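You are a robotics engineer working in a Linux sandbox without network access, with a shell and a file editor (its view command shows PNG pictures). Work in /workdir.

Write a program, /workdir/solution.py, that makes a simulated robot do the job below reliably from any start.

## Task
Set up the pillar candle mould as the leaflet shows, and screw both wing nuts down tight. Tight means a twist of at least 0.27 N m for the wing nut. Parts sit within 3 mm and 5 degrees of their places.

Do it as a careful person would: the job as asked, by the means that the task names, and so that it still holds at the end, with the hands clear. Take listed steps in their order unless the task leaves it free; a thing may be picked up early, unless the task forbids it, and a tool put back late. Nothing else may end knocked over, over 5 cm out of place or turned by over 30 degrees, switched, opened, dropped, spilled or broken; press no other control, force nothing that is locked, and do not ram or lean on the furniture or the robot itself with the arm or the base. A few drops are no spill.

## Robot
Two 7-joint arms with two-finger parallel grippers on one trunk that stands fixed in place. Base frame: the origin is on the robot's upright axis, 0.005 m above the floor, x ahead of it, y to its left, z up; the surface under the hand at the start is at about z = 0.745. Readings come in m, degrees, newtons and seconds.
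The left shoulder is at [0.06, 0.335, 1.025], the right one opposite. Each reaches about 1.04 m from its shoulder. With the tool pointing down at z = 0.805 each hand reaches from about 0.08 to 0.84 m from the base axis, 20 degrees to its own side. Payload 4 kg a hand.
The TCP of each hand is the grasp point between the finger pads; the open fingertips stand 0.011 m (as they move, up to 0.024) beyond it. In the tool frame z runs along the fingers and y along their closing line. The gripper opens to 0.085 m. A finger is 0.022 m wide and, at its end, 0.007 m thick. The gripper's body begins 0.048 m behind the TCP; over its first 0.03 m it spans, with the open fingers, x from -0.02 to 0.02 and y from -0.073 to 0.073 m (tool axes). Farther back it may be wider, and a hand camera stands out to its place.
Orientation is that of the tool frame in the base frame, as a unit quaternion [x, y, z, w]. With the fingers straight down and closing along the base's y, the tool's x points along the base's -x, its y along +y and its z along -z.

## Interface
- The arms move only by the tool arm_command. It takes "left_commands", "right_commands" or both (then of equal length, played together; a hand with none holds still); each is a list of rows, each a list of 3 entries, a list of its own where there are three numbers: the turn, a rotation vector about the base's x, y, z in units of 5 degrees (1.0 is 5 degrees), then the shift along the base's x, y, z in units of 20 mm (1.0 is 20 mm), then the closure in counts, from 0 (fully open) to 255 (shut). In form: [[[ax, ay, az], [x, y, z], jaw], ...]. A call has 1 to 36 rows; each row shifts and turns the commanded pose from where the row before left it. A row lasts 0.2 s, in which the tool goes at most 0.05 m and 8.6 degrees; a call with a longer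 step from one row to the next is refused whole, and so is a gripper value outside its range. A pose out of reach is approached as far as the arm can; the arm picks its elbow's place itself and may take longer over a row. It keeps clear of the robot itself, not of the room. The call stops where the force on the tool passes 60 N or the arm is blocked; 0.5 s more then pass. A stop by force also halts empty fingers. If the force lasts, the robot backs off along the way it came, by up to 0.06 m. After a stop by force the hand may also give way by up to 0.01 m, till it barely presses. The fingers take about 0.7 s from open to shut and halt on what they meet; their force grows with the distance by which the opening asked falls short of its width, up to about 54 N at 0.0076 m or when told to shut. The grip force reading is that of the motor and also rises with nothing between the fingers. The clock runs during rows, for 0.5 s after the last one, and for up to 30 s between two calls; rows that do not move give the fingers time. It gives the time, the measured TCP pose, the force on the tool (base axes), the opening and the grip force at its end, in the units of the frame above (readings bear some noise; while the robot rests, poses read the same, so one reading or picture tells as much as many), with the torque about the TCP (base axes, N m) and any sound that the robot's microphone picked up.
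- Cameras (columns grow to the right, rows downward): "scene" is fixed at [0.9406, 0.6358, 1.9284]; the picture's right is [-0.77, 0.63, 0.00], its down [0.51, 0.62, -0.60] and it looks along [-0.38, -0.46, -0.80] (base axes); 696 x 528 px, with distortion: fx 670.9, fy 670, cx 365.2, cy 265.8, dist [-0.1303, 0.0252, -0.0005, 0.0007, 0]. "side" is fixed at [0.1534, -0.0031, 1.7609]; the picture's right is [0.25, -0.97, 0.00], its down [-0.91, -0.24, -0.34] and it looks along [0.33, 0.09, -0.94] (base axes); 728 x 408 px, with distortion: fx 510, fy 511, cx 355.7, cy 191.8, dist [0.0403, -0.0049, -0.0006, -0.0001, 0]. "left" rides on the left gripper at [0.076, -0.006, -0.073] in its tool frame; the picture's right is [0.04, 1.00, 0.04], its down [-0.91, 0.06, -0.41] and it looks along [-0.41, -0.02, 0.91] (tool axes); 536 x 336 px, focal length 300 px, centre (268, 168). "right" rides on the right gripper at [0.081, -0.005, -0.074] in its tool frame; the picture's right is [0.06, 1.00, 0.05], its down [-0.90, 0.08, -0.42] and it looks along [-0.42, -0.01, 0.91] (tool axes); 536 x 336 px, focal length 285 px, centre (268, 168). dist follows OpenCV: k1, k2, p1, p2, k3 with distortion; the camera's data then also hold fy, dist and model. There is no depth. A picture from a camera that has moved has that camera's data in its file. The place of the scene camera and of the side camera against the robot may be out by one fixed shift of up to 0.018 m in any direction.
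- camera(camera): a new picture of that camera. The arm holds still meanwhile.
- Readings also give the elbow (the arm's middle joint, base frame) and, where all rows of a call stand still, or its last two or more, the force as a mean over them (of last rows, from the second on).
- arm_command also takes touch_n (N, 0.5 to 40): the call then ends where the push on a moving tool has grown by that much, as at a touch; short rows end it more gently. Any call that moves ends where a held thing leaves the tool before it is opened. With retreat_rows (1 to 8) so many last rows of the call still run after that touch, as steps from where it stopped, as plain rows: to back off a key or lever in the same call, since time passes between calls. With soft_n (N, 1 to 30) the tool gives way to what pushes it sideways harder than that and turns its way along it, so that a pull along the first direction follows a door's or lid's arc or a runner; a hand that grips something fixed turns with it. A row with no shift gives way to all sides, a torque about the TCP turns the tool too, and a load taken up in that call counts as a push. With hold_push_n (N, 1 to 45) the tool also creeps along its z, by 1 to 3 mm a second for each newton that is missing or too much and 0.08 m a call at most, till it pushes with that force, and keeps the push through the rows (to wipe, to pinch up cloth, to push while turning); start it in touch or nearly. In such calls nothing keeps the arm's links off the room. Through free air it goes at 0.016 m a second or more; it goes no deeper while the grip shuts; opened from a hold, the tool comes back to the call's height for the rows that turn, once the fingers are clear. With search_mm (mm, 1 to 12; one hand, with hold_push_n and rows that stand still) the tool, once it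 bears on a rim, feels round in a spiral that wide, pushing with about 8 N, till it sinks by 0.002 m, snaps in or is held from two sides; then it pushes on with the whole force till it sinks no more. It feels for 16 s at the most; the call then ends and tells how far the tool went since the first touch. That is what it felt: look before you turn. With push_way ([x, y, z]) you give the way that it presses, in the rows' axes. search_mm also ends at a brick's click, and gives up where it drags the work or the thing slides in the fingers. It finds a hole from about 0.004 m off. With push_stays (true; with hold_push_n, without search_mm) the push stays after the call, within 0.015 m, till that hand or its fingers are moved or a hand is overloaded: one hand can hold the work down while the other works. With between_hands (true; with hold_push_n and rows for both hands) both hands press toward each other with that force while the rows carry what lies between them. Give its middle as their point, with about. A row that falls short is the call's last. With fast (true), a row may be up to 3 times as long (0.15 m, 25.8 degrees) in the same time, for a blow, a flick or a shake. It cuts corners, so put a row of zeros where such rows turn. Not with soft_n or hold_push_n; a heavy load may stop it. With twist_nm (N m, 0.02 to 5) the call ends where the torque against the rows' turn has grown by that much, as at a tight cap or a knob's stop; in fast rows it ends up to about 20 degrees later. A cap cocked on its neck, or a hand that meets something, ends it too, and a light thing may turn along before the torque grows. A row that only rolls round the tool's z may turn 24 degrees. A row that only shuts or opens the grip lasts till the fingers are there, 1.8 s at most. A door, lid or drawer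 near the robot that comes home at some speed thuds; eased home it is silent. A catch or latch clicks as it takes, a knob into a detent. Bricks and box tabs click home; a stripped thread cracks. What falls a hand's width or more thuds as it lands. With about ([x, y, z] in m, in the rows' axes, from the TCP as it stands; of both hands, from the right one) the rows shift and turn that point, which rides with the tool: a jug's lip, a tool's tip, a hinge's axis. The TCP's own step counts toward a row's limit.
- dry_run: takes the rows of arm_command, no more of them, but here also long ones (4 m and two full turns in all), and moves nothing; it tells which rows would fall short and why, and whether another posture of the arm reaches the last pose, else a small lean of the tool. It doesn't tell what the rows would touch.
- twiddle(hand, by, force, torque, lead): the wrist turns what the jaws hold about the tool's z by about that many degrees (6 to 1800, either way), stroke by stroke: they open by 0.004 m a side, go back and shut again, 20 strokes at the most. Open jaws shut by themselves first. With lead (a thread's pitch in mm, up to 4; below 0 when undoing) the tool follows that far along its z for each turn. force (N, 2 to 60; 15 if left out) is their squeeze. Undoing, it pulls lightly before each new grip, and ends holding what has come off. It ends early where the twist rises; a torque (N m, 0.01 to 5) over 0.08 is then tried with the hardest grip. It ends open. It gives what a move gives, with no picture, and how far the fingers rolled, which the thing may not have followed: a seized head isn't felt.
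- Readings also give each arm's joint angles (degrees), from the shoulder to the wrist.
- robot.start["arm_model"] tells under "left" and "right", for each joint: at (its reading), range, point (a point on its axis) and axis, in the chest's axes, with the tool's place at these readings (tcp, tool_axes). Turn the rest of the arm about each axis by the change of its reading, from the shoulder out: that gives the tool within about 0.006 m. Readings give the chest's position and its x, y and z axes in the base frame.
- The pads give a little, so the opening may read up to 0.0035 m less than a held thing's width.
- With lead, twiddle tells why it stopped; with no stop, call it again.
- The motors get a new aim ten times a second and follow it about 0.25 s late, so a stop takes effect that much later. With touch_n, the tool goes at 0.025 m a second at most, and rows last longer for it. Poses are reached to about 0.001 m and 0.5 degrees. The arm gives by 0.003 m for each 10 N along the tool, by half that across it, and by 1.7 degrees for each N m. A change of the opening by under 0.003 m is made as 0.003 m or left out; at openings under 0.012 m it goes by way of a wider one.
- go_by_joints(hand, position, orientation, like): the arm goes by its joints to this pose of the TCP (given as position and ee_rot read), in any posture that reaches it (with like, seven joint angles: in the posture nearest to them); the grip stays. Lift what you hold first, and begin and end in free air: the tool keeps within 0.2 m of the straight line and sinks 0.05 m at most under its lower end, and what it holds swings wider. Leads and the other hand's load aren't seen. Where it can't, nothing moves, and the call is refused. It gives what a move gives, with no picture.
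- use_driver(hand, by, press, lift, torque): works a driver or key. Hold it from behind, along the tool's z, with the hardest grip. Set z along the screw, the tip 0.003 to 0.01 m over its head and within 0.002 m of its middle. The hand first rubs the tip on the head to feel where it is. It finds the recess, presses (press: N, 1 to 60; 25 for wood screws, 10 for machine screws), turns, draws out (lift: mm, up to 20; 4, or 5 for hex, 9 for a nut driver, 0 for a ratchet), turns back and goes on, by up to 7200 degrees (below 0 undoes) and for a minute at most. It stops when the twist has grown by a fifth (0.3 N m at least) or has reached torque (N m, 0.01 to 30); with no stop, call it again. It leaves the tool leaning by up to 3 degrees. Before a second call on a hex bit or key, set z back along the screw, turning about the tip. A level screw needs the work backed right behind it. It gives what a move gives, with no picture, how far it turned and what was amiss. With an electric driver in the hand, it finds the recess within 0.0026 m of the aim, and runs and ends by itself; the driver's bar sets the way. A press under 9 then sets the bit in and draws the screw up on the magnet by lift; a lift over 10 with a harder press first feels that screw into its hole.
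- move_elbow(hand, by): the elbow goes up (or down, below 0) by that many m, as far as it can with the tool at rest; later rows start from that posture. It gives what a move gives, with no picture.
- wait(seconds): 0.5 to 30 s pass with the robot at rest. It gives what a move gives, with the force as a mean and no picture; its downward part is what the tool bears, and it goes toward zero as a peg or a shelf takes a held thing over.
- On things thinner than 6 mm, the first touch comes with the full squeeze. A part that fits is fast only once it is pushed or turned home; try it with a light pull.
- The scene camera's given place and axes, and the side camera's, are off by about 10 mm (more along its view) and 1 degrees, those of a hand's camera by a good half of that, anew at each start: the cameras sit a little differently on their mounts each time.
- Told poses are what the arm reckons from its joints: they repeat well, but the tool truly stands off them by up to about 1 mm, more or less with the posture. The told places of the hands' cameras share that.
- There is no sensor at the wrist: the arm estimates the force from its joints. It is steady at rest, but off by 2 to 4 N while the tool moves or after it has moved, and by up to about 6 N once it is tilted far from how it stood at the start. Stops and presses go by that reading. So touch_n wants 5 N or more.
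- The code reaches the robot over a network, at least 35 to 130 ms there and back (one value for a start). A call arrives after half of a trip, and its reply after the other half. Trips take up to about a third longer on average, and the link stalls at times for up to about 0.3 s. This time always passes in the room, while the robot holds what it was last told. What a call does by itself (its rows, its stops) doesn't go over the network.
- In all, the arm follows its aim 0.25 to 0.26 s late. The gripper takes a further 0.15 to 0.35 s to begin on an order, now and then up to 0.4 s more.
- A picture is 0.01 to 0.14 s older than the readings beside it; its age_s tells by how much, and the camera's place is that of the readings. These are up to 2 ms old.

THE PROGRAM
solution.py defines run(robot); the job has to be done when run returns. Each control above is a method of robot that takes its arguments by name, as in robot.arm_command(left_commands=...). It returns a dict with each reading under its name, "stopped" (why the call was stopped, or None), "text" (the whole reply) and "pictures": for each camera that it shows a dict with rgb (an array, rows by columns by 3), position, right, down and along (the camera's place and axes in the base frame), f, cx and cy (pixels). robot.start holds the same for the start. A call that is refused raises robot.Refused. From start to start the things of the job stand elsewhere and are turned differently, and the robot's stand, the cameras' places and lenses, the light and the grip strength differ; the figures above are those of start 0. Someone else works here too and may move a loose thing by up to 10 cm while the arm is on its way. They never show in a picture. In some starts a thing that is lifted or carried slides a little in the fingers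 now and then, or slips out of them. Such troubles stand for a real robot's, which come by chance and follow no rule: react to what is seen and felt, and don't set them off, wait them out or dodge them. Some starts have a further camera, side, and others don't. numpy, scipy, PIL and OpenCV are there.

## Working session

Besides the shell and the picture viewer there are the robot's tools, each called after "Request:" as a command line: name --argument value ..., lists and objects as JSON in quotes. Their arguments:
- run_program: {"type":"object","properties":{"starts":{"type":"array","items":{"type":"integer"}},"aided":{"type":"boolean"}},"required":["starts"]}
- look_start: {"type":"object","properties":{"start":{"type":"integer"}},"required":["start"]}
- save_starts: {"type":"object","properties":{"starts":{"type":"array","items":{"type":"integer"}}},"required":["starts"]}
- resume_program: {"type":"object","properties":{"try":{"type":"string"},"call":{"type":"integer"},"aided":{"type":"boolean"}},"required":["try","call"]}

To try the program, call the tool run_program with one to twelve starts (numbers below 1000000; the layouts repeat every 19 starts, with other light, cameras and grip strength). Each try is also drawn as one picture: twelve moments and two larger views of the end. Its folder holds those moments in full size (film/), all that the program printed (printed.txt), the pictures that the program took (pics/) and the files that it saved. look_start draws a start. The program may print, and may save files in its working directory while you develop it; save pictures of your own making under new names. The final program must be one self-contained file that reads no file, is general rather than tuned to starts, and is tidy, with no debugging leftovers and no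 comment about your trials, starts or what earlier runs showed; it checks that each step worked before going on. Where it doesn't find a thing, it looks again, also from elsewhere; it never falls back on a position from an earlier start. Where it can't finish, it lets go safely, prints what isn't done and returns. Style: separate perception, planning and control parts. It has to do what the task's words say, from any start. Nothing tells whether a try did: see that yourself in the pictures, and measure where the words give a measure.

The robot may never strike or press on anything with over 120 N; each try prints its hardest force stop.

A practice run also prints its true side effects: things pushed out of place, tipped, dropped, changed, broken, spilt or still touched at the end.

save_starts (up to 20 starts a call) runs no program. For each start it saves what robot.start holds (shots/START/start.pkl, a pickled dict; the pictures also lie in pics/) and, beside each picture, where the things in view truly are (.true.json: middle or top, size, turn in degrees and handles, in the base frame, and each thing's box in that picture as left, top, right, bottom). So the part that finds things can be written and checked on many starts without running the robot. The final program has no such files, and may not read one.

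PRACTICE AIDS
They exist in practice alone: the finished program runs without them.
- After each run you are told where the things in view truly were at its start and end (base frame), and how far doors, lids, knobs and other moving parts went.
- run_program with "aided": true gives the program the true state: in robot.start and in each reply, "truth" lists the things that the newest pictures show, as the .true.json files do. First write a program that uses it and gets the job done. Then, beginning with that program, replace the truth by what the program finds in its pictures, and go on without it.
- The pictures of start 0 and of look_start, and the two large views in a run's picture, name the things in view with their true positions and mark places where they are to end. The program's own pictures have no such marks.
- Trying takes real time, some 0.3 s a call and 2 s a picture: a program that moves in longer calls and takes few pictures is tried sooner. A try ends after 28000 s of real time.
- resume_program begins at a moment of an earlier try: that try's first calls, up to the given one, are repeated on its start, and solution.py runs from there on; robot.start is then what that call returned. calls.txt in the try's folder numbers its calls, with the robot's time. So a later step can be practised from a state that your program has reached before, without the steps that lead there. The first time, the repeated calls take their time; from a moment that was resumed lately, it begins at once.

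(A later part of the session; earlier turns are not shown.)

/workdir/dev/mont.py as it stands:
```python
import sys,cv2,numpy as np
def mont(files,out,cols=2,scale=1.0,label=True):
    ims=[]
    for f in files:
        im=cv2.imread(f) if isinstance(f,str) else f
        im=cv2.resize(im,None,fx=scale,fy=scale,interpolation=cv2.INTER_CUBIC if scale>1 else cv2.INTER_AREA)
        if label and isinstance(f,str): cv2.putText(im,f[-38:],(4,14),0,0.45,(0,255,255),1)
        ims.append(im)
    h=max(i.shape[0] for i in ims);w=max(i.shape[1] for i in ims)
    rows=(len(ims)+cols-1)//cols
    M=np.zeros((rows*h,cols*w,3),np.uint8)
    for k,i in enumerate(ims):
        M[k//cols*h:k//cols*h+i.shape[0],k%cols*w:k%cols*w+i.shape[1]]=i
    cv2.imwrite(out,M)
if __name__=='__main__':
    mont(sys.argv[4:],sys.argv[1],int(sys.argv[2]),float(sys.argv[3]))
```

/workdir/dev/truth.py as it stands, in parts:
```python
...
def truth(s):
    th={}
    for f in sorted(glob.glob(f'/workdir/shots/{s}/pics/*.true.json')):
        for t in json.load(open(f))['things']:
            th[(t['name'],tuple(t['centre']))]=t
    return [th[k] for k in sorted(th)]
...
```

View /workdir/view/a.png

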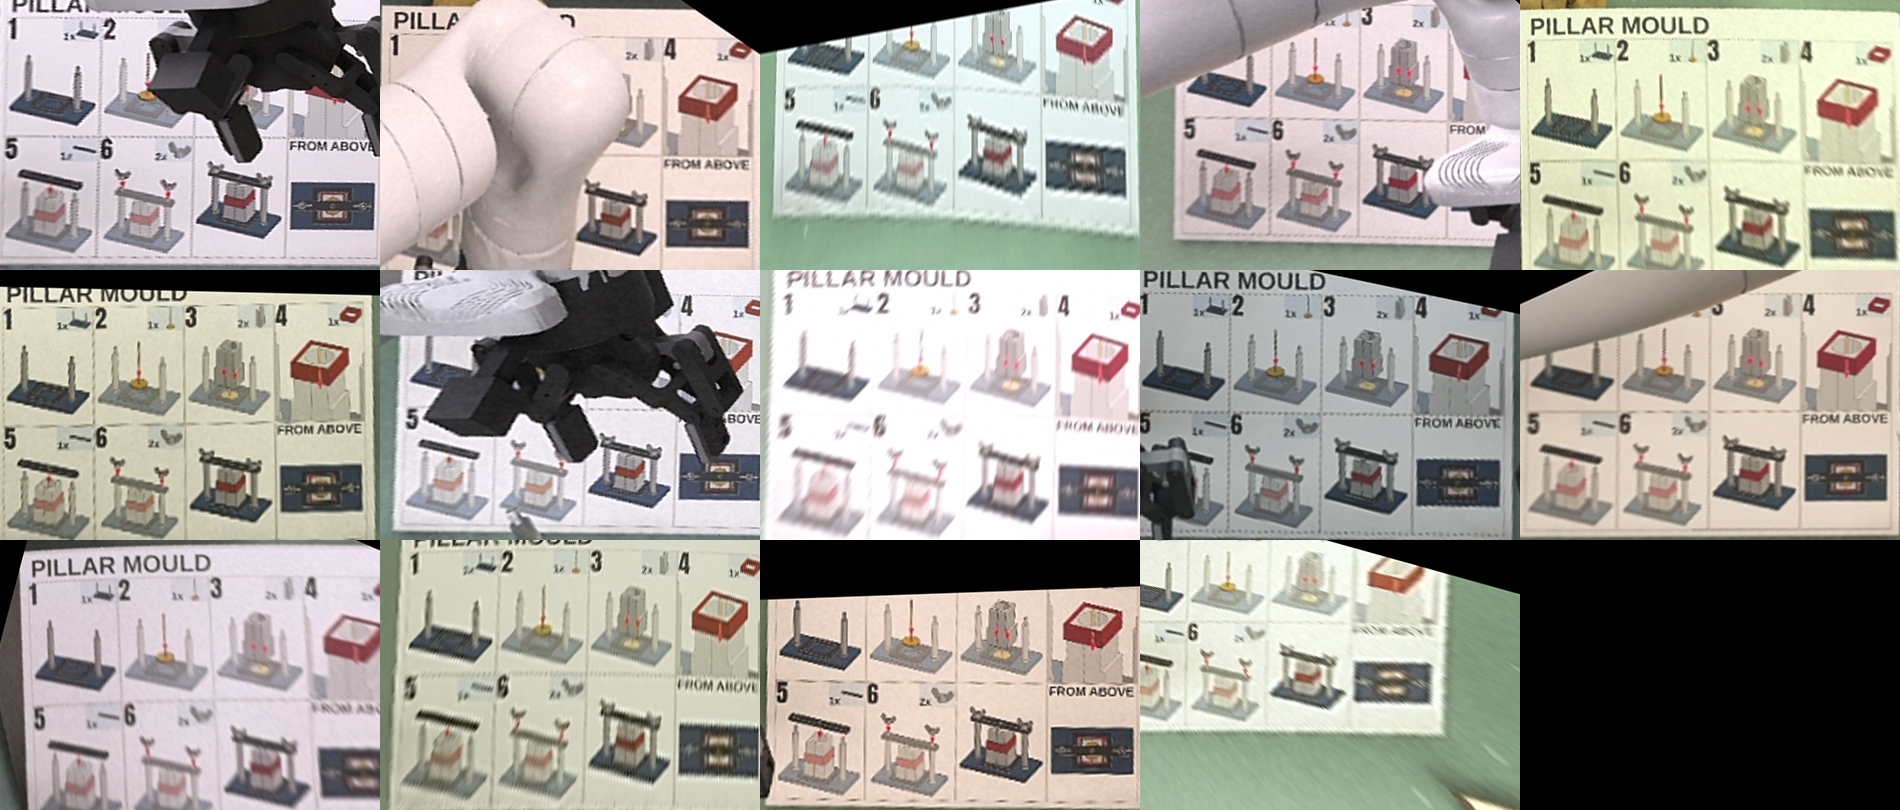

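```bash
cd /workdir && cat > /tmp/t.py <<'E'
import pickle,numpy as np,re
from scipy.spatial.transform import Rotation as Rot
np.set_printoptions(precision=4,suppress=True,linewidth=200)
def fk(m,q):
    P=np.array(m['point']+[m['tcp']]);A=np.array(m['axis']);T=np.array(m['tool_axes']).T
    for i in range(7):
        R=Rot.from_rotvec(A[i]/np.linalg.norm(A[i])*np.radians(q[i]-m['at'][i])).as_matrix()
        P[i+1:]=(P[i+1:]-P[i])@R.T+P[i];A[i+1:]=A[i+1:]@R.T;T=R@T
    return P,A,T
for s in (0,5):
  d=pickle.load(open(f'shots/{s}/start.pkl','rb'))
  for h in('left','right'):
    P,A,T=fk(d['arm_model'][h],np.zeros(7)); print(h);print(P.T);print(A.T.round(2));print(T.round(3).tolist())
def swivel(P):
    S,E,W=P[1],P[3],P[5];n=(W-S)/np.linalg.norm(W-S);u=np.array([0,0,1.])-n*n[2];u/=np.linalg.norm(u);v=np.cross(u,n)
    return np.degrees(np.arctan2((E-S)@v,(E-S)@u))
print([ [round(swivel(fk(d['arm_model'][h],d[h+'_joint angles'])[0])) for h in('left','right')] for d in [pickle.load(open(f'shots/{s}/start.pkl','rb')) for s in range(19)]])
d=pickle.load(open(f'shots/14/start.pkl','rb'))
print([round(swivel(fk(d['arm_model'][l.split()[0]],eval(re.search(r' j (\[.*?\])',l)[1]))[0])) for l in open('runs/004_start14/printed.txt') if 'go err' in l])
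print(fk(d['arm_model']['left'],[-51.6, 92.8, -129.6, 96.3, 92.6, 111.8, 175.5])[0][[3,-1]]+d['chest position'])
for s in range(19):
    d=pickle.load(open(f'shots/{s}/start.pkl','rb')); print(d['left_position'],d['right_position'],end=' | ')
E
python3 /tmp/t.py
```

```text
left
[[ 0.06    0.06    0.06    0.06    0.0601  0.0601  0.0602  0.0602]
 [ 0.33    0.3354  0.3417  0.3354  0.329   0.3288  0.3287  0.3287]
 [-0.1284  0.      0.2103  0.4208  0.6293  0.7352  0.9026  1.0447]]
[[ 0. -0.  0. -0.  0. -0.  0.]
 [ 0.  1. -0.  1.  0.  1.  0.]
 [-1.  0.  1. -0.  1.  0.  1.]]
[[-1.0, 0.0, 0.0], [-0.0, -1.0, 0.0], [0.0, 0.0, 1.0]]
right
[[ 0.06    0.0601  0.06    0.06    0.0599  0.06    0.06    0.0601]
 [-0.33   -0.3354 -0.3417 -0.3354 -0.329  -0.3288 -0.3286 -0.3286]
 [-0.1284  0.      0.2103  0.4208  0.6292  0.7351  0.9026  1.0446]]
[[ 0.  0.  0.  0.  0. -0.  0.]
 [ 0.  1. -0.  1. -0.  1. -0.]
 [ 1.  0. -1. -0. -1. -0. -1.]]
[[-1.0, 0.0, -0.0], [-0.0, -1.0, 0.0], [-0.0, 0.0, 1.0]]
left
[[ 0.06    0.06    0.06    0.06    0.0601  0.0601  0.0601  0.0602]
 [ 0.33    0.3353  0.3417  0.3353  0.3289  0.3288  0.3286  0.3286]
 [-0.1284  0.      0.2103  0.4208  0.6293  0.7352  0.9027  1.0447]]
[[ 0. -0.  0. -0.  0. -0.  0.]
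 [ 0.  1.  0.  1. -0.  1. -0.]
 [-1.  0.  1.  0.  1.  0.  1.]]
[[-1.0, 0.0, 0.0], [-0.0, -1.0, -0.0], [0.0, -0.0, 1.0]]
right
[[ 0.06    0.06    0.06    0.06    0.06    0.0599  0.06    0.06  ]
 [-0.33   -0.3353 -0.3418 -0.3353 -0.329  -0.3288 -0.3286 -0.3286]
 [-0.1284 -0.      0.2103  0.4207  0.6292  0.7352  0.9027  1.0447]]
[[ 0.  0. -0.  0.  0.  0. -0.]
 [ 0.  1. -0.  1.  0.  1.  0.]
 [ 1.  0. -1. -0. -1. -0. -1.]]
[[-1.0, -0.0, 0.0], [0.0, -1.0, -0.0], [0.0, -0.0, 1.0]]
[[14, -52], [10, 35], [22, -14], [9, 26], [10, 37], [35, -9], [26, -49], [11, 33], [12, 36], [27, -16], [6, 36], [5, 25], [15, -30], [11, 35], [38, -36], [16, -20], [16, 35], [11, -42], [11, -41]]
[31, -39, -58, -65, -40, -68, -29, -43, -21, -45, -57, -44, -29, -51, -42, -48, -33, -61, -40, -31, 49, 42, 109, 69, 67, 126, 70, 66, 125]
[[0.309  0.6692 1.0091]
 [0.5612 0.4518 0.9206]]
[0.4326, 0.1553, 1.0532] [0.4651, -0.2815, 1.0188] | [0.455, 0.0659, 1.067] [0.4911, -0.3895, 1.0442] | [0.4516, 0.3027, 1.045] [0.4386, -0.1376, 1.0864] | [0.4551, 0.0647, 1.0669] [0.4436, -0.4402, 1.0945] | [0.4509, 0.0907, 1.0858] [0.507, -0.3687, 1.0187] | [0.4808, 0.2533, 1.0513] [0.4423, -0.1253, 1.1001] | [0.5239, 0.1454, 1.0289] [0.4502, -0.3053, 1.0482] | [0.45, 0.094, 1.0528] [0.5095, -0.4087, 1.053] | [0.5429, 0.0121, 1.1099] [0.4787, -0.4049, 1.0559] | [0.4694, 0.2749, 1.0511] [0.4386, -0.1398, 1.0714] | [0.3764, 0.0194, 1.0009] [0.5035, -0.3959, 1.0849] | [0.5433, -0.016, 1.09] [0.4489, -0.4378, 1.0823] | [0.4472, 0.1074, 1.0384] [0.4045, -0.2189, 1.114] | [0.4501, 0.0934, 1.0862] [0.4929, -0.3876, 1.019] | [0.5448, 0.3108, 0.9968] [0.4949, -0.2249, 1.0276] | [0.4452, 0.1141, 1.0539] [0.4102, -0.209, 1.0814] | [0.4499, 0.0936, 1.031] [0.5114, -0.3628, 1.0068] | [0.4465, 0.111, 1.0797] [0.4661, -0.28, 1.0785] |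 [0.4558, 0.0597, 1.0132] [0.4356, -0.3249, 1.0863] | 
```

```bash
mkdir -p /workdir/dev/src && cd /workdir && cat > dev/src/a_geometry.py <<'E'
import itertools
from dataclasses import dataclass, field

import cv2
import numpy as np
from scipy import ndimage
from scipy.spatial import ConvexHull, cKDTree
from scipy.spatial.transform import Rotation

cv2.setNumThreads(1)

MM = 1e-3
X, Y, Z = np.eye(3)


class Trouble(Exception):
    """A step did not work out."""


# ======================================================================
# Geometry: poses are 4 x 4 matrices, lengths metres, angles degrees
# ======================================================================

def unit(v):
    return v / (np.linalg.norm(v, axis=-1, keepdims=True) + 1e-12)


def pose_of(axes=np.eye(3), origin=(0, 0, 0)):
    pose = np.eye(4)
    pose[:3, :3], pose[:3, 3] = axes, origin
    return pose


def shift(by):
    return pose_of(origin=by)


def turn(axis, degrees):
    return pose_of(cv2.Rodrigues(np.asarray(axis, float) * np.radians(degrees))[0])


def inverse(pose):
    return pose_of(pose[:3, :3].T, -pose[:3, :3].T @ pose[:3, 3])


def apply(pose, points):
    return points @ pose[:3, :3].T + pose[:3, 3]


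def nudge(twist):
    """The pose for three shifts and a rotation vector in radians."""
    return pose_of(cv2.Rodrigues(np.asarray(twist[3:], float))[0], twist[:3])


def twist_of(pose):
    return np.r_[pose[:3, 3], Rotation.from_matrix(pose[:3, :3]).as_rotvec()]


def apart(a, b):
    """Distance and angle between two poses."""
    twist = twist_of(inverse(a) @ b)
    return np.linalg.norm(twist[:3]), np.degrees(np.linalg.norm(twist[3:]))


def angle_between(u, v):
    return np.degrees(np.arccos(np.clip(unit(u) @ unit(v), -1, 1)))


def tilt_of(pose):
    return angle_between(pose[:3, 2], Z)


def swing(u, v):
    """The shortest turn that takes direction u to direction v."""
    axis = np.cross(u, v)
    if np.linalg.norm(axis) < 1e-9:
        axis = np.cross(u, Y if abs(unit(u)[1]) < 0.9 else X)
    return turn(unit(axis), angle_between(u, v))


def about(point, rotation):
    return shift(point) @ rotation @ shift(-point)


def heading(degrees):
    return np.array([np.cos(np.radians(degrees)), np.sin(np.radians(degrees)), 0])


E
cat > dev/src/e_kinematics.py <<'E'
class Kinematics:
    """Closed-form kinematics of one arm, with the elbow up and the wrist unflipped."""

    TWISTS = np.arange(-125.0, 50.0, 10.0)

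    def __init__(self, model, chest):
        points = np.array(model["point"] + [model["tcp"]])
        axes = unit(np.array(model["axis"]))
        tool = np.array(model["tool_axes"]).T
        for i, at in enumerate(model["at"]):
            back = turn(axes[i], -at)[:3, :3]
            points[i + 1:] = (points[i + 1:] - points[i]) @ back.T + points[i]
            axes[i + 1:] = axes[i + 1:] @ back.T
            tool = back @ tool
        self.signs = np.sign(axes.sum(axis=1))
        self.tool = np.round(tool)
        self.shoulder = np.r_[points[0, :2], points[1, 2]] + chest
        self.outward = np.sign(self.shoulder[1])
        self.offsets = points[2, 1] - points[0, 1], points[5, 1] - points[2, 1]
        self.upper, self.fore, self.hand = np.diff(points[[1, 3, 5, 7], 2])
        self.limits = np.array(model["range"]) + [3, -3]
        self.limits[3, 0], self.limits[5, 0] = 14, 12

    def forward(self, joints):
        """The tool's pose and the elbow's place."""
        a = np.asarray(joints) * self.signs
        elbow = (shift(self.shoulder) @ turn(Z, a[0]) @ turn(Y, a[1]) @ shift(Y * self.offsets[0])
                 @ turn(Z, a[2]) @ shift(Y * self.offsets[1] + Z * self.upper))
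        tool = (elbow @ turn(Y, a[3]) @ shift(Z * self.fore) @ turn(Z, a[4]) @ turn(Y, a[5])
                @ turn(Z, a[6]) @ pose_of(self.tool, Z * self.hand))
        return tool, elbow[:3, 3]

    def postures(self, tools):
        """Joints, discomfort (infinite out of reach) and elbow for each pose and upper-arm twist."""
        tools = np.asarray(tools)
        a, b = self.offsets
        wrist = (tools[:, :3, 3] - tools[:, :3, 2] * self.hand - self.shoulder)[:, None]
        t3 = np.broadcast_to(np.radians(self.TWISTS) * self.signs[2], (len(tools), len(self.TWISTS)))
        s3, c3 = np.sin(t3), np.cos(t3)
        rest = (wrist ** 2).sum(-1) - a * a - b * b - self.upper ** 2 - self.fore ** 2 - 2 * a * b * c3
        cos_part, sin_part = 2 * self.upper * self.fore, 2 * a * self.fore * s3
        with np.errstate(invalid="ignore"):
            t4 = np.arctan2(sin_part, cos_part) + np.arccos(rest / np.hypot(cos_part, sin_part))
            out = self.fore * np.sin(t4)
            vx, vy, vz = out * c3 - b * s3, a + out * s3 + b * c3, self.upper + self.fore * np.cos(t4)
            t2 = np.arccos(wrist[..., 2] / np.hypot(vx, vz)) - np.arctan2(vx, vz)
            t1 = np.arctan2(wrist[..., 1], wrist[..., 0]) - np.arctan2(vy, vx * np.cos(t2) + vz * np.sin(t2))
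            upper = self._turns(2, t1) @ self._turns(1, t2) @ self._turns(2, t3)
            m = np.swapaxes(upper @ self._turns(1, t4), -1, -2) @ (tools[:, None, :3, :3] @ self.tool.T)
            t5, t7 = np.arctan2(m[..., 1, 2], m[..., 0, 2]), np.arctan2(m[..., 2, 1], -m[..., 2, 0])
            t6 = np.arccos(np.clip(m[..., 2, 2], -1, 1))
            joints = np.degrees(np.stack([t1, t2, t3, t4, t5, t6, t7], -1)) * self.signs
            margins = np.minimum(joints - self.limits[:, 0], self.limits[:, 1] - joints)
            elbow = upper[..., 2] * self.upper
            side = unit(np.cross(Z, wrist))
            swivel = np.degrees(np.arctan2((elbow * side).sum(-1),
                                           (elbow * np.cross(unit(wrist), side)).sum(-1)))
            discomfort = (((swivel * self.outward - 20) / 45) ** 2
                          + 2 * (np.clip(1 - margins / 20, 0, 1) ** 2).sum(-1))
            discomfort = np.where(margins.min(-1) > 0, discomfort, np.inf)
        return joints, discomfort, elbow + self.shoulder

    @staticmethod
    def _turns(axis, angles):
        i, j = (axis + 1) % 3, (axis + 2) % 3
        m = np.zeros(angles.shape + (3, 3))
        m[..., axis, axis] = 1
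        m[..., i, i] = m[..., j, j] = np.cos(angles)
        m[..., j, i] = np.sin(angles)
        m[..., i, j] = -m[..., j, i]
        return m

    def solve(self, tools):
        """The easiest posture for each pose: joints, discomfort and elbow."""
        joints, discomfort, elbow = self.postures(tools)
        best = np.arange(len(joints)), discomfort.argmin(axis=1)
        return joints[best], discomfort[best], elbow[best]


E
cat > dev/gather.py <<'E'
import pickle,time
np.set_printoptions(precision=2,suppress=True,linewidth=200)
class A:
    def __init__(s,robot,side):
        s.robot,s.side=robot,side; s.read(robot.start); s.jaw=0
        c=robot.start['pictures'][side]
        s.mount=inverse(s.T)@pose_of(Rotation.from_matrix(np.c_[c['right'],c['down'],c['along']]).as_matrix(),c['position'])
        s.k=Kinematics(robot.start['arm_model'][side],np.array(robot.start['chest position']))
    def read(s,r):
        s.last=r; s.T=pose_of(Rotation.from_quat(r[s.side+'_ee_rot']).as_matrix(),r[s.side+'_position'])
        s.f=np.array(r[s.side+'_ft_force']); s.t=np.array(r[s.side+'_ft_torque']); s.w=r[s.side+'_width']; s.q=np.array(r[s.side+'_joint angles'])
    def send(s,rows,**k):
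        r=s.robot.arm_command(**{s.side+'_commands':rows},**k); s.read(r); return r
    def go(s,T,step=0.04,ang=8,**k):
        d=T[:3,3]-s.T[:3,3]; w=Rotation.from_matrix(T[:3,:3]@s.T[:3,:3].T).as_rotvec(degrees=True)
        n=max(1,int(np.ceil(max(np.linalg.norm(d)/step,np.linalg.norm(w)/ang))))
        rows=[[list(w/n/5),list(d/n/0.02),s.jaw]]*n
        for i in range(0,n,36):
            r=s.send(rows[i:i+36],**k)
            if r['stopped']: print('STOP',r['stopped']);break
        return r
    def err(s,T):
        e=twist_of(inverse(T)@s.T); return np.r_[e[:3]*1000,np.degrees(e[3:])]
    def jump(s,T):
        q,c,_=s.k.solve([T]); t=s.last['clock']; q0=s.q
        try: r=s.robot.go_by_joints(hand=s.side,position=list(T[:3,3]),orientation=list(Rotation.from_matrix(T[:3,:3]).as_quat()),like=list(q[0]))
        except s.robot.Refused as e: print('REFUSED',e); return False
        s.read(r); print('jump',s.err(T),'dq',s.q-q[0],'max',abs(q0-s.q).max().round(),'dt',round(r['clock']-t,1),r['stopped']); return True
    def grip(s,j):
        s.jaw=j; s.send([[[0,0,0],[0,0,0],j]]*2); print('jaw',j,s.w,s.last[s.side+'_grip_force'])
    def eye(s,target,az,el,dist):
        a=heading(az)*np.cos(np.radians(el))-Z*np.sin(np.radians(el)); r=heading(az+90)
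        return pose_of(np.c_[r,np.cross(a,r),a],target-a*dist)@turn(X,-5)@inverse(s.mount)
    def shoot(s,tag):
        r=s.robot.camera(camera=s.side); s.read(r)
        LOG.append(dict(tag=tag,side=s.side,pic=r['pictures'][s.side],reply={k:v for k,v in r.items() if k!='pictures'}))
LOG=[]
def run(robot):
    L,R=A(robot,'left'),A(robot,'right')
    T=robot.start['truth']
    g=lambda n:[np.array(t['centre']) for t in T if t['name']==n]
    D=turn(Y,180)
    park=lambda a:a.jump(shift([0.3,0.5*a.k.outward,1.1])@D)
    park(L);park(R)
    print(R.last['text'])
    b=g('mould base')[0]
    def tour(a,c,tag,dist,els,azs,low):
        for az in azs:
            for el in els:
                P=a.eye(c,az,el,dist)
                while P[2,3]<low: P=P@shift(-Z*0.005)
                hi=shift(Z*max(0,1.0-P[2,3]))@P
                if not np.isfinite(a.k.solve([P,hi])[1]).all(): continue
                if apply(P,a.mount[:3,3])[0]>b[0]+0.16: continue
                a.go(shift(Z*max(0,1.0-a.T[2,3]))@a.T)
                if a.jump(hi):
                    a.go(P); a.shoot(tag)
        a.go(shift(Z*max(0,1.0-a.T[2,3]))@a.T)
    for a in (L,R):
        tour(a,b,'base',0.19,[55,85],[-100,-45,0,50,110],0.92)
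        P=shift([0.4,0,1.0])@D; a.jump(P)
        for i in range(6):
            a.go(P); print('settle',a.err(P),a.f)
        for j in (0,40,80,120,160,200,220,230,255,0):
            a.grip(j)
            if j in (0,80,120,160,200,255): a.shoot('finger')
        park(a)
    for c in g('mould half'): tour(L,c,'half',0.18,[45,85],[-80,0,80],0.905)
    tour(L,g('wick pin')[0],'pin',0.18,[45,70],[-60,0,60],0.915)
    park(L)
    tour(R,g('clamp band')[0],'band',0.13,[55,85],[-60,0,60],0.82)
    tour(R,g('top bar')[0],'bar',0.14,[55,80],[-30,0,30],0.82)
    for c in g('wing nut'): tour(R,c,'nut',0.115,[55,88],[-100,-45,0,50,110],0.805)
    P=shift([0.45,-0.05,0.98])@D
    for yaw,j in ((0,0),(90,0),(90,140),(180,140),(135,255)):
        R.jump(P@turn(Z,-yaw)); R.grip(j)
        L.jump(L.eye(P[:3,3]+Z*0.1,-70,5,0.33)); L.shoot('hand')
    pickle.dump(dict(log=LOG,start=robot.start),open('log.pkl','wb'))
E
cat dev/src/a_geometry.py dev/src/e_kinematics.py dev/gather.py > solution.py
python3 - <<'E'
import sys; sys.path.insert(0,'/workdir')
from solution import *
d=pickle.load(open('shots/0/start.pkl','rb'))
for h in('left','right'):
    k=Kinematics(d['arm_model'][h],np.array(d['chest position']))
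    T,e=k.forward(d[h+'_joint angles']); print(T[:3,3]*1000,np.array(d[h+'_position'])*1000)
    q,c,e=k.solve([T]); print(q,c,apart(k.forward(q[0])[0],T))
for s in range(38):
    d=pickle.load(open(f'shots/{s}/start.pkl','rb')); o=[]
    for h in('left','right'):
        g=d['pictures'][h]['rgb'].astype('f4').mean(2)
        a=np.hypot(*np.gradient(g)); b=np.hypot(*np.gradient(cv2.GaussianBlur(g,(0,0),2)))
        o+=[np.percentile(a,99.5)/np.percentile(b,99.5),np.median(abs(g-cv2.GaussianBlur(g,(0,0),1.5))),g.mean()]
    print(s,np.array(o),end=' | ' if s%2==0 else '\n')
E
```

```text
[ 432.73  156.11 1053.  ] [ 432.6  155.3 1053.2]
[[ -7.14  19.85 -45.    87.22  14.22  78.89 141.06]] [0.] (np.float64(0.0), np.float64(1.0112150776255609e-14))
[ 465.4  -281.94 1019.09] [ 465.1 -281.5 1018.8]
[[-31.56  23.87 -55.    92.45  20.22  74.21 153.27]] [0.02] (np.float64(2.3551386880256624e-16), np.float64(1.763828947809353e-14))
0 [  2.53   0.81 124.19   3.22   0.93 128.56] | 1 [  3.38   0.67 131.27   1.97   1.27 114.15]
2 [  3.36   1.61 102.75   2.01   0.61 107.09] | 3 [  2.39   1.14 116.65   3.25   1.38  99.25]
4 [  3.03   1.07 110.62   2.37   0.63 112.24] | 5 [  2.36   1.36 125.51   2.71   1.17 112.5 ]
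6 [  2.31   0.73 129.41   3.1    1.3  133.02] | 7 [  2.22   0.6  121.95   2.35   0.92 117.08]
8 [  3.19   1.85 128.06   3.13   0.88 127.79] | 9 [  2.65   1.68 119.41   2.05   0.81 106.07]
10 [  2.91   0.88 100.56   2.92   0.85 109.17] | 11 [  2.75   0.83  93.87   4.08   1.43 103.81]
12 [  2.62   0.57 100.41   1.91   0.94 104.76] | 13 [  3.44   0.94 111.53   2.64   1.32 121.98]
14 [  2.33   0.58 114.92   1.87   0.84 111.54] | 15 [  2.19   0.86 126.21   2.22   1.47 120.28]
16 [  3.31   0.63 107.5    2.26   0.98 106.24] | 17 [  2.47   0.68 117.12   2.27   0.97 105.62]
18 [  3.32   1.17 120.76   2.89   1.18 109.34] | 19 [  2.17   1.62 107.05   2.69   1.   107.27]
20 [  2.29   0.85 113.78   3.13   1.18 121.61] | 21 [  3.25   1.   126.02   2.04   0.74 104.59]
22 [  2.56   1.35 107.38   1.82   0.62 116.11] | 23 [  3.46   1.27 100.53   3.08   1.   104.96]
24 [  3.     1.27 105.07   3.03   0.77 115.85] | 25 [  2.53   1.27 143.22   2.02   1.41 107.83]
26 [  2.45   1.23 119.28   2.4    0.82 122.69] | 27 [  3.49   0.74 122.33   3.55   0.78 106.6 ]
28 [  2.5    1.3  116.23   1.78   1.17 121.27] | 29 [  2.08   1.7  110.63   3.92   0.92 102.31]
30 [  3.8    1.09 102.06   2.27   0.82 119.55] | 31 [  2.96   1.1  105.35   2.5    1.11 100.67]
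32 [  2.12   0.72 132.37   2.53   0.71 110.51] | 33 [  2.53   0.52 103.33   3.24   1.22 111.8 ]
34 [  2.13   1.48 109.65   2.1    1.26 112.63] | 35 [  3.62   1.31 124.36   2.67   0.98 111.09]
36 [  3.19   1.62 112.5    2.49   1.05  98.87] | 37 [  2.93   0.55 108.45   2.49   0.62  99.26]
```

Request:
run_program --starts '[27,23]' --aided true

```text
start 27: the program crashed; ended at 33 s after 6 calls; force stops 0; side effects: none; picture: runs/005_start27/film.png
truly, at the start (base frame, m): mould base middle [0.518, -0.137, 0.822], turned 160.0 degrees; wick pin middle [0.557, 0.172, 0.827], turned 50.0 degrees; mould half middle [0.565, 0.061, 0.818], turned -48.0 degrees; mould half middle [0.432, 0.245, 0.818], turned -98.0 degrees; clamp band middle [0.352, -0.443, 0.781], turned 147.0 degrees; top bar middle [0.559, -0.368, 0.784], turned 86.0 degrees; wing nut middle [0.443, -0.289, 0.776], turned -143.0 degrees; wing nut middle [0.424, -0.411, 0.776], turned -134.0 degrees; mould leaflet middle [0.751, -0.119, 0.891], turned -91.0 degrees; mould clamp board middle [0.47, -0.393, 0.768], turned -72.0 degrees; mould half board middle [0.464, 0.148, 0.764], turned -82.0 degrees
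truly, at the end (base frame, m): mould base middle [0.518, -0.137, 0.822], turned 160.0 degrees; wick pin middle [0.557, 0.172, 0.827], turned 50.0 degrees; mould half middle [0.565, 0.061, 0.818], turned -48.0 degrees; mould half middle [0.432, 0.245, 0.818], turned -98.0 degrees; clamp band middle [0.352, -0.443, 0.781], turned 147.0 degrees; top bar middle [0.559, -0.368, 0.784], turned 86.0 degrees; wing nut middle [0.443, -0.289, 0.776], turned -143.0 degrees; wing nut middle [0.424, -0.411, 0.776], turned -134.0 degrees; mould leaflet middle [0.751, -0.119, 0.891], turned -91.0 degrees; mould clamp board middle [0.47, -0.393, 0.768], turned -72.0 degrees; mould half board middle [0.464, 0.148, 0.764], turned -82.0 degrees
jump [-149.5   -30.1   -30.3   -12.39    9.51   60.17] dq [  3.82  18.49 -10.4  -20.48   3.51   3.49  45.81] max 243.0 dt 11.8 stopped (left hand): the arm was blocked (hand on something outside); the commanded pose is now the measured one
jump [-0.3   0.1  -0.4  -0.   -0.11 -0.23] dq [ 1.02 -0.25  0.9   0.1   0.17 -0.03  0.02] max 295.0 dt 27.4 None
clock: 27.4
left_position: [0.4538, 0.4658, 1.1297]
left_ee_rot: [0.497, 0.859, 0.107, -0.058]
left_ft_force: [4.2, -1.5, -0.2]
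left_ft_torque: [0.35, 0.4, -0.11]
left_width: 0.0852
left_grip_force: 0.1
left_joint angles: [17.7, 11.9, 34.5, 81.1, 6.7, 84.8, -104.3]
left_elbow: [0.148, 0.3089, 1.436]
right_position: [0.3003, -0.4999, 1.1004]
right_ee_rot: [-0.002, 1.0, 0.0, 0.001]
right_ft_force: [0.9, 0.1, -0.9]
right_ft_torque: [0.0, 0.0, -0.16]
right_width: 0.0852
right_grip_force: 0.0
right_joint angles: [14.6, -5.5, 45.9, 100.2, 3.9, 83.6, -149.1]
right_elbow: [0.0282, -0.3462, 1.444]
chest position: [0.0002, -0.0001, 1.0248]
chest axes: [[1.0, 0.0, -0.0001], [0.0, 1.0, 0.0], [0.0001, 0.0, 1.0]]
stops so far: 1
jump [-0.27  0.29  0.17  0.01  0.26  0.  ] dq [-0.28  0.33 -1.4  -0.33  1.37  0.28 -0.75] max 61.0 dt 3.6 None
Traceback (most recent call last):
  File "solution.py", line 227, in run
    tour(a,b,'base',0.19,[55,85],[-100,-45,0,50,110],0.92)
    ~~~~^^^^^^^^^^^^^^^^^^^^^^^^^^^^^^^^^^^^^^^^^^^^^^^^^^
  File "solution.py", line 224, in tour
    a.go(P); a.shoot(tag)
             ~~~~~~~^^^^^
  File "solution.py", line 202, in shoot
    r=s.robot.camera(camera=s.side); s.read(r)
                                     ~~~~~~^^^
  File "solution.py", line 177, in read
    s.last=r; s.T=pose_of(Rotation.from_quat(r[s.side+'_ee_rot']).as_matrix(),r[s.side+'_position'])
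                                             ~^^^^^^^^^^^^^^^^^^
KeyError: 'left_ee_rot'

start 23: the program crashed; ended at 24 s after 6 calls; force stops 0; side effects: none; picture: runs/005_start23/film.png
truly, at the start (base frame, m): mould base middle [0.464, -0.015, 0.824], turned -151.0 degrees; wick pin middle [0.542, 0.374, 0.829], turned -9.0 degrees; mould half middle [0.417, 0.239, 0.819], turned 13.0 degrees; mould half middle [0.432, 0.408, 0.819], turned 145.0 degrees; clamp band middle [0.441, -0.267, 0.78], turned 76.0 degrees; top bar middle [0.559, -0.299, 0.78], turned -157.0 degrees; wing nut middle [0.362, -0.29, 0.775], turned 82.0 degrees; wing nut middle [0.612, -0.344, 0.765], turned 13.0 degrees; mould clamp board middle [0.48, -0.267, 0.767], turned -105.0 degrees; mould half board middle [0.519, 0.282, 0.763], turned -94.0 degrees
truly, at the end (base frame, m): mould base middle [0.464, -0.015, 0.824], turned -151.0 degrees; wick pin middle [0.542, 0.374, 0.829], turned -9.0 degrees; mould half middle [0.417, 0.239, 0.819], turned 13.0 degrees; mould half middle [0.432, 0.408, 0.819], turned 145.0 degrees; clamp band middle [0.441, -0.267, 0.78], turned 76.0 degrees; top bar middle [0.559, -0.299, 0.78], turned -157.0 degrees; wing nut middle [0.362, -0.29, 0.775], turned 82.0 degrees; wing nut middle [0.612, -0.344, 0.765], turned 13.0 degrees; mould clamp board middle [0.48, -0.267, 0.767], turned -105.0 degrees; mould leaflet middle [0.787, -0.017, 0.89], turned -96.0 degrees; mould half board middle [0.519, 0.282, 0.763], turned -94.0 degrees
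jump [ 0.    0.4   0.1  -0.11 -0.11  0.  ] dq [-4.46  0.39 -3.9  -0.03 -0.49 -0.16  0.69] max 292.0 dt 15.4 None
jump [ 0.4  -0.2   0.1  -0.11 -0.34  0.11] dq [-1.96 -0.07 -1.5   0.13 -0.32 -0.15  0.3 ] max 33.0 dt 17.7 None
clock: 17.7
left_position: [0.3001, 0.5003, 1.0999]
left_ee_rot: [0.001, 1.0, 0.001, 0.001]
left_ft_force: [2.0, 1.3, -0.2]
left_ft_torque: [-0.09, 0.4, 0.14]
left_width: 0.0851
left_grip_force: 0.0
left_joint angles: [9.0, -4.8, 41.1, 100.1, 3.2, 83.4, -148.3]
left_elbow: [0.0299, 0.342, 1.4439]
right_position: [0.2996, -0.5002, 1.0999]
right_ee_rot: [0.001, 1.0, 0.001, 0.003]
right_ft_force: [-0.2, -0.2, -1.3]
right_ft_torque: [0.08, 0.01, -0.1]
right_width: 0.0851
right_grip_force: 0.1
right_joint angles: [11.6, -5.3, 43.5, 100.3, 3.4, 83.4, -148.8]
right_elbow: [0.0282, -0.344, 1.444]
chest position: [-0.0002, -0.0002, 1.0249]
chest axes: [[1.0, -0.0001, 0.0], [0.0001, 1.0, 0.0], [0.0, 0.0, 1.0]]
jump [-0.22  0.19  0.26 -0.01  0.32 -0.01] dq [ 0.28  0.12  0.   -0.2   0.36  0.2  -0.4 ] max 76.0 dt 4.2 None
Traceback (most recent call last):
  File "solution.py", line 227, in run
    tour(a,b,'base',0.19,[55,85],[-100,-45,0,50,110],0.92)
    ~~~~^^^^^^^^^^^^^^^^^^^^^^^^^^^^^^^^^^^^^^^^^^^^^^^^^^
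  File "solution.py", line 224, in tour
    a.go(P); a.shoot(tag)
             ~~~~~~~^^^^^
  File "solution.py", line 202, in shoot
    r=s.robot.camera(camera=s.side); s.read(r)
                                     ~~~~~~^^^
  File "solution.py", line 177, in read
    s.last=r; s.T=pose_of(Rotation.from_quat(r[s.side+'_ee_rot']).as_matrix(),r[s.side+'_position'])
                                             ~^^^^^^^^^^^^^^^^^^
KeyError: 'left_ee_rot'
```

View /workdir/runs/005_start27/film.png

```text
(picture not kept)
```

```bash
cd /workdir; ls runs/005_start27/film; cat runs/005_start27/calls.txt; python3 - <<'E'
import pickle,numpy as np
for s in range(38):
    d=pickle.load(open(f'shots/{s}/start.pkl','rb')); print(s,d['pictures']['scene']['position'].round(2),d['pictures']['side']['position'].round(2),end=' | ' if s%3<2 else '\n')
E
```

```text
00_0s.png
01_0s.png
02_12s.png
03_12s.png
04_12s.png
05_27s.png
06_27s.png
07_33s.png
08_33s.png
09_33s.png
10_33s.png
11_33s.png
1 11.8 s go_by_joints
2 27.4 s go_by_joints
3 28.3 s arm_command
4 31.9 s go_by_joints
5 32.9 s arm_command
6 33.0 s camera
0 [0.94 0.64 1.93] [ 0.15 -0.    1.76] | 1 [ 0.02 -0.71  1.36] [0.28 0.06 1.8 ] | 2 [ 0.77 -0.45  1.51] [0.23 0.14 1.77]
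3 [ 0.96 -0.14  1.62] [0.12 0.   2.09] | 4 [ 0.14 -0.59  1.55] [ 0.06 -0.29  2.11] | 5 [ 0.31 -0.6   1.4 ] [0.68 0.05 1.77]
6 [ 0.94 -0.55  1.41] [ 0.1  -0.2   2.11] | 7 [ 0.11 -0.58  1.53] [ 0.32 -0.02  1.79] | 8 [ 0.1  -0.79  1.39] [ 0.66 -0.01  2.12]
9 [ 0.92 -0.34  1.55] [0.15 0.02 1.79] | 10 [0.79 0.56 1.92] [-0.17 -0.94  1.58] | 11 [-0.75 -1.44  2.17] [0.45 0.09 2.17]
12 [ 0.1  -0.71  1.37] [ 0.81 -0.18  1.76] | 13 [-0.29 -1.37  1.71] [ 0.32 -0.02  1.8 ] | 14 [ 0.07 -0.4   1.55] [0.6  0.34 1.74]
15 [ 0.09 -1.09  1.53] [0.56 0.07 2.14] | 16 [ 0.75 -0.61  1.53] [0.28 0.09 2.09] | 17 [0.9  0.43 1.56] [0.19 0.21 2.11]
18 [ 0.11 -1.04  1.64] [0.57 0.04 1.81] | 19 [ 0.6  -0.58  1.59] [0.3  0.17 1.8 ] | 20 [ 0.93 -0.18  1.64] [0.11 0.14 2.11]
21 [ 0.87 -0.28  1.57] [0.14 0.28 1.73] | 22 [-0.39 -1.74  1.96] [ 0.07 -0.06  2.08] | 23 [-0.34 -0.83  2.14] [ 0.18 -0.01  1.82]
24 [0.59 0.79 1.45] [0.03 0.14 2.06] | 25 [0.64 0.46 1.66] [ 0.01 -1.11  1.22] | 26 [ 0.54 -0.84  1.35] [0.19 0.02 2.12]
27 [ 0.1  -1.05  1.65] [ 0.16 -0.2   1.77] | 28 [-0.42 -0.89  1.91] [0.5  0.3  1.83] | 29 [ 0.87 -0.36  1.61] [0.07 0.   1.75]
30 [ 0.74 -1.14  2.19] [ 0.14 -0.7   1.57] | 31 [0.98 0.42 1.54] [ 0.29 -0.05  1.81] | 32 [0.77 0.28 1.62] [ 0.16 -0.01  1.76]
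33 [ 0.9  -0.21  1.63] [ 0.18 -0.12  1.73] | 34 [ 0.8  -0.6   1.53] [ 0.12 -0.04  1.75] | 35 [0.38 0.57 1.48] [0.2  0.22 2.05]
36 [ 1.05 -0.01  1.63] [0.15 0.31 2.07] | 37 [0.79 0.58 1.43] [ 0.29 -0.12  1.81] | 
```

```bash
cd /workdir; python3 dev/mont.py view/a.png 2 1.1 runs/005_start27/film/04_12s.png shots/22/pics/000_scene.png shots/27/pics/000_side.png shots/25/pics/000_side.png
```

```text
(no output)
```

View /workdir/view/a.png

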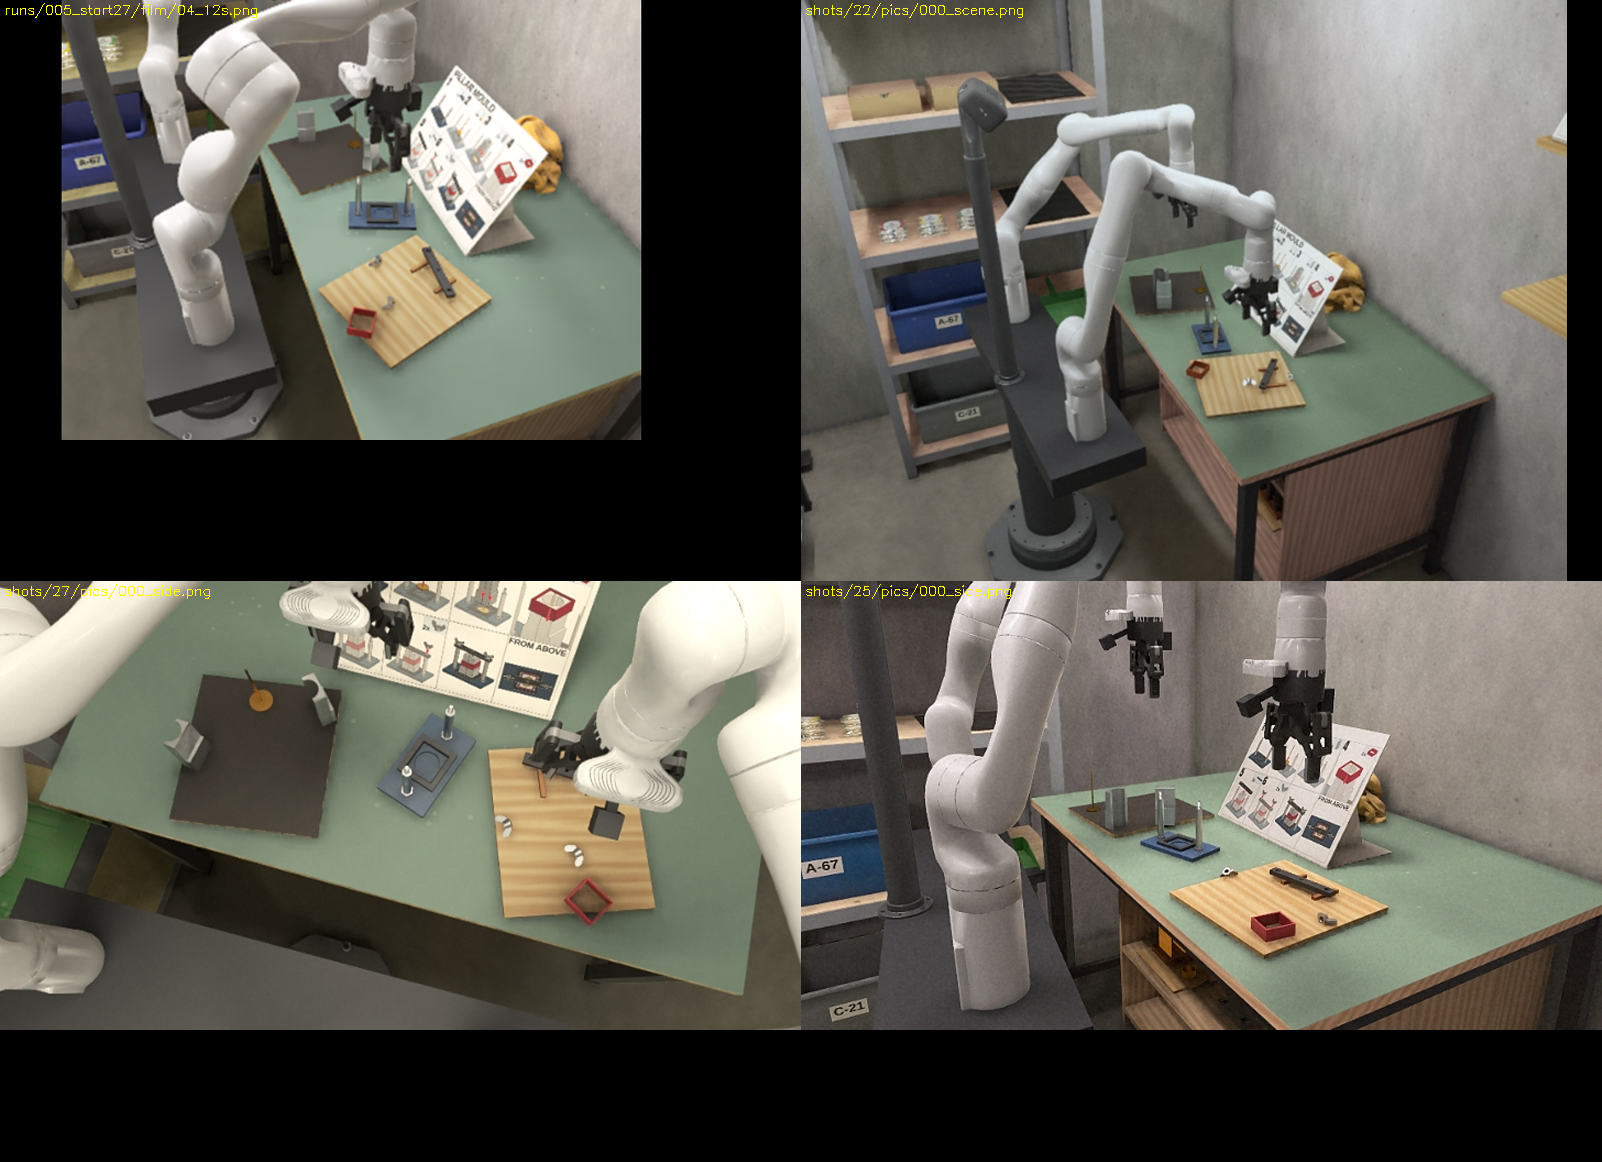

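```bash
cd /workdir; cat > dev/ortho.py <<'E'
import pickle,numpy as np,cv2,sys
sys.path.insert(0,'/workdir/dev')
def proj(c,P):
    X=(P-c['position'])@np.c_[c['right'],c['down'],c['along']]
    x=X[...,:2]/np.maximum(X[...,2:],1e-3); k=c.get('dist',np.zeros(5)); r2=(x**2).sum(-1,keepdims=True)
    x=x*np.where(r2<1.5,1+k[0]*r2+k[1]*r2**2,10)
    return x*[c['f'],c.get('fy',c['f'])]+[c['cx'],c['cy']]
def ortho(c,z,res=0.004,xr=(0,1.3),yr=(-1.0,1.1)):
    xs=np.arange(xr[1],xr[0],-res);ys=np.arange(yr[1],yr[0],-res)
    P=np.stack(np.broadcast_arrays(xs[:,None],ys[None],z),-1); uv=proj(c,P).astype('f4')
    return cv2.remap(c['rgb'][...,::-1],uv[...,0],uv[...,1],cv2.INTER_LINEAR)
if __name__=='__main__':
  from truth import truth
  from mont import mont
  ims=[]
  for s,k in [(8,'side'),(11,'scene'),(22,'scene'),(13,'scene'),(28,'scene'),(24,'side'),(23,'scene'),(35,'side'),(17,'side')]:
    d=pickle.load(open(f'shots/{s}/start.pkl','rb')); z=[t for t in truth(s) if t['name']=='mould base'][0]['foot_top_z'][0]
    im=ortho(d['pictures'][k],z)
    for y in np.arange(-1,1.1,.2): u=int((1.1-y)/.004); cv2.line(im,(u,0),(u,400),(0,255,255) if abs(y)<.01 else (90,90,90)); cv2.putText(im,f'{y:.1f}',(u-10,320),0,.35,(0,255,255))
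    for x in np.arange(0.2,1.3,.2): v=int((1.3-x)/.004); cv2.line(im,(0,v),(600,v),(90,90,90)); cv2.putText(im,f'{x:.1f}',(0,v),0,.35,(0,255,255))
    ims.append(im)
  mont(ims,'view/a.png',3,1.15)
E
python3 dev/ortho.py
```

```text
(no output)
```

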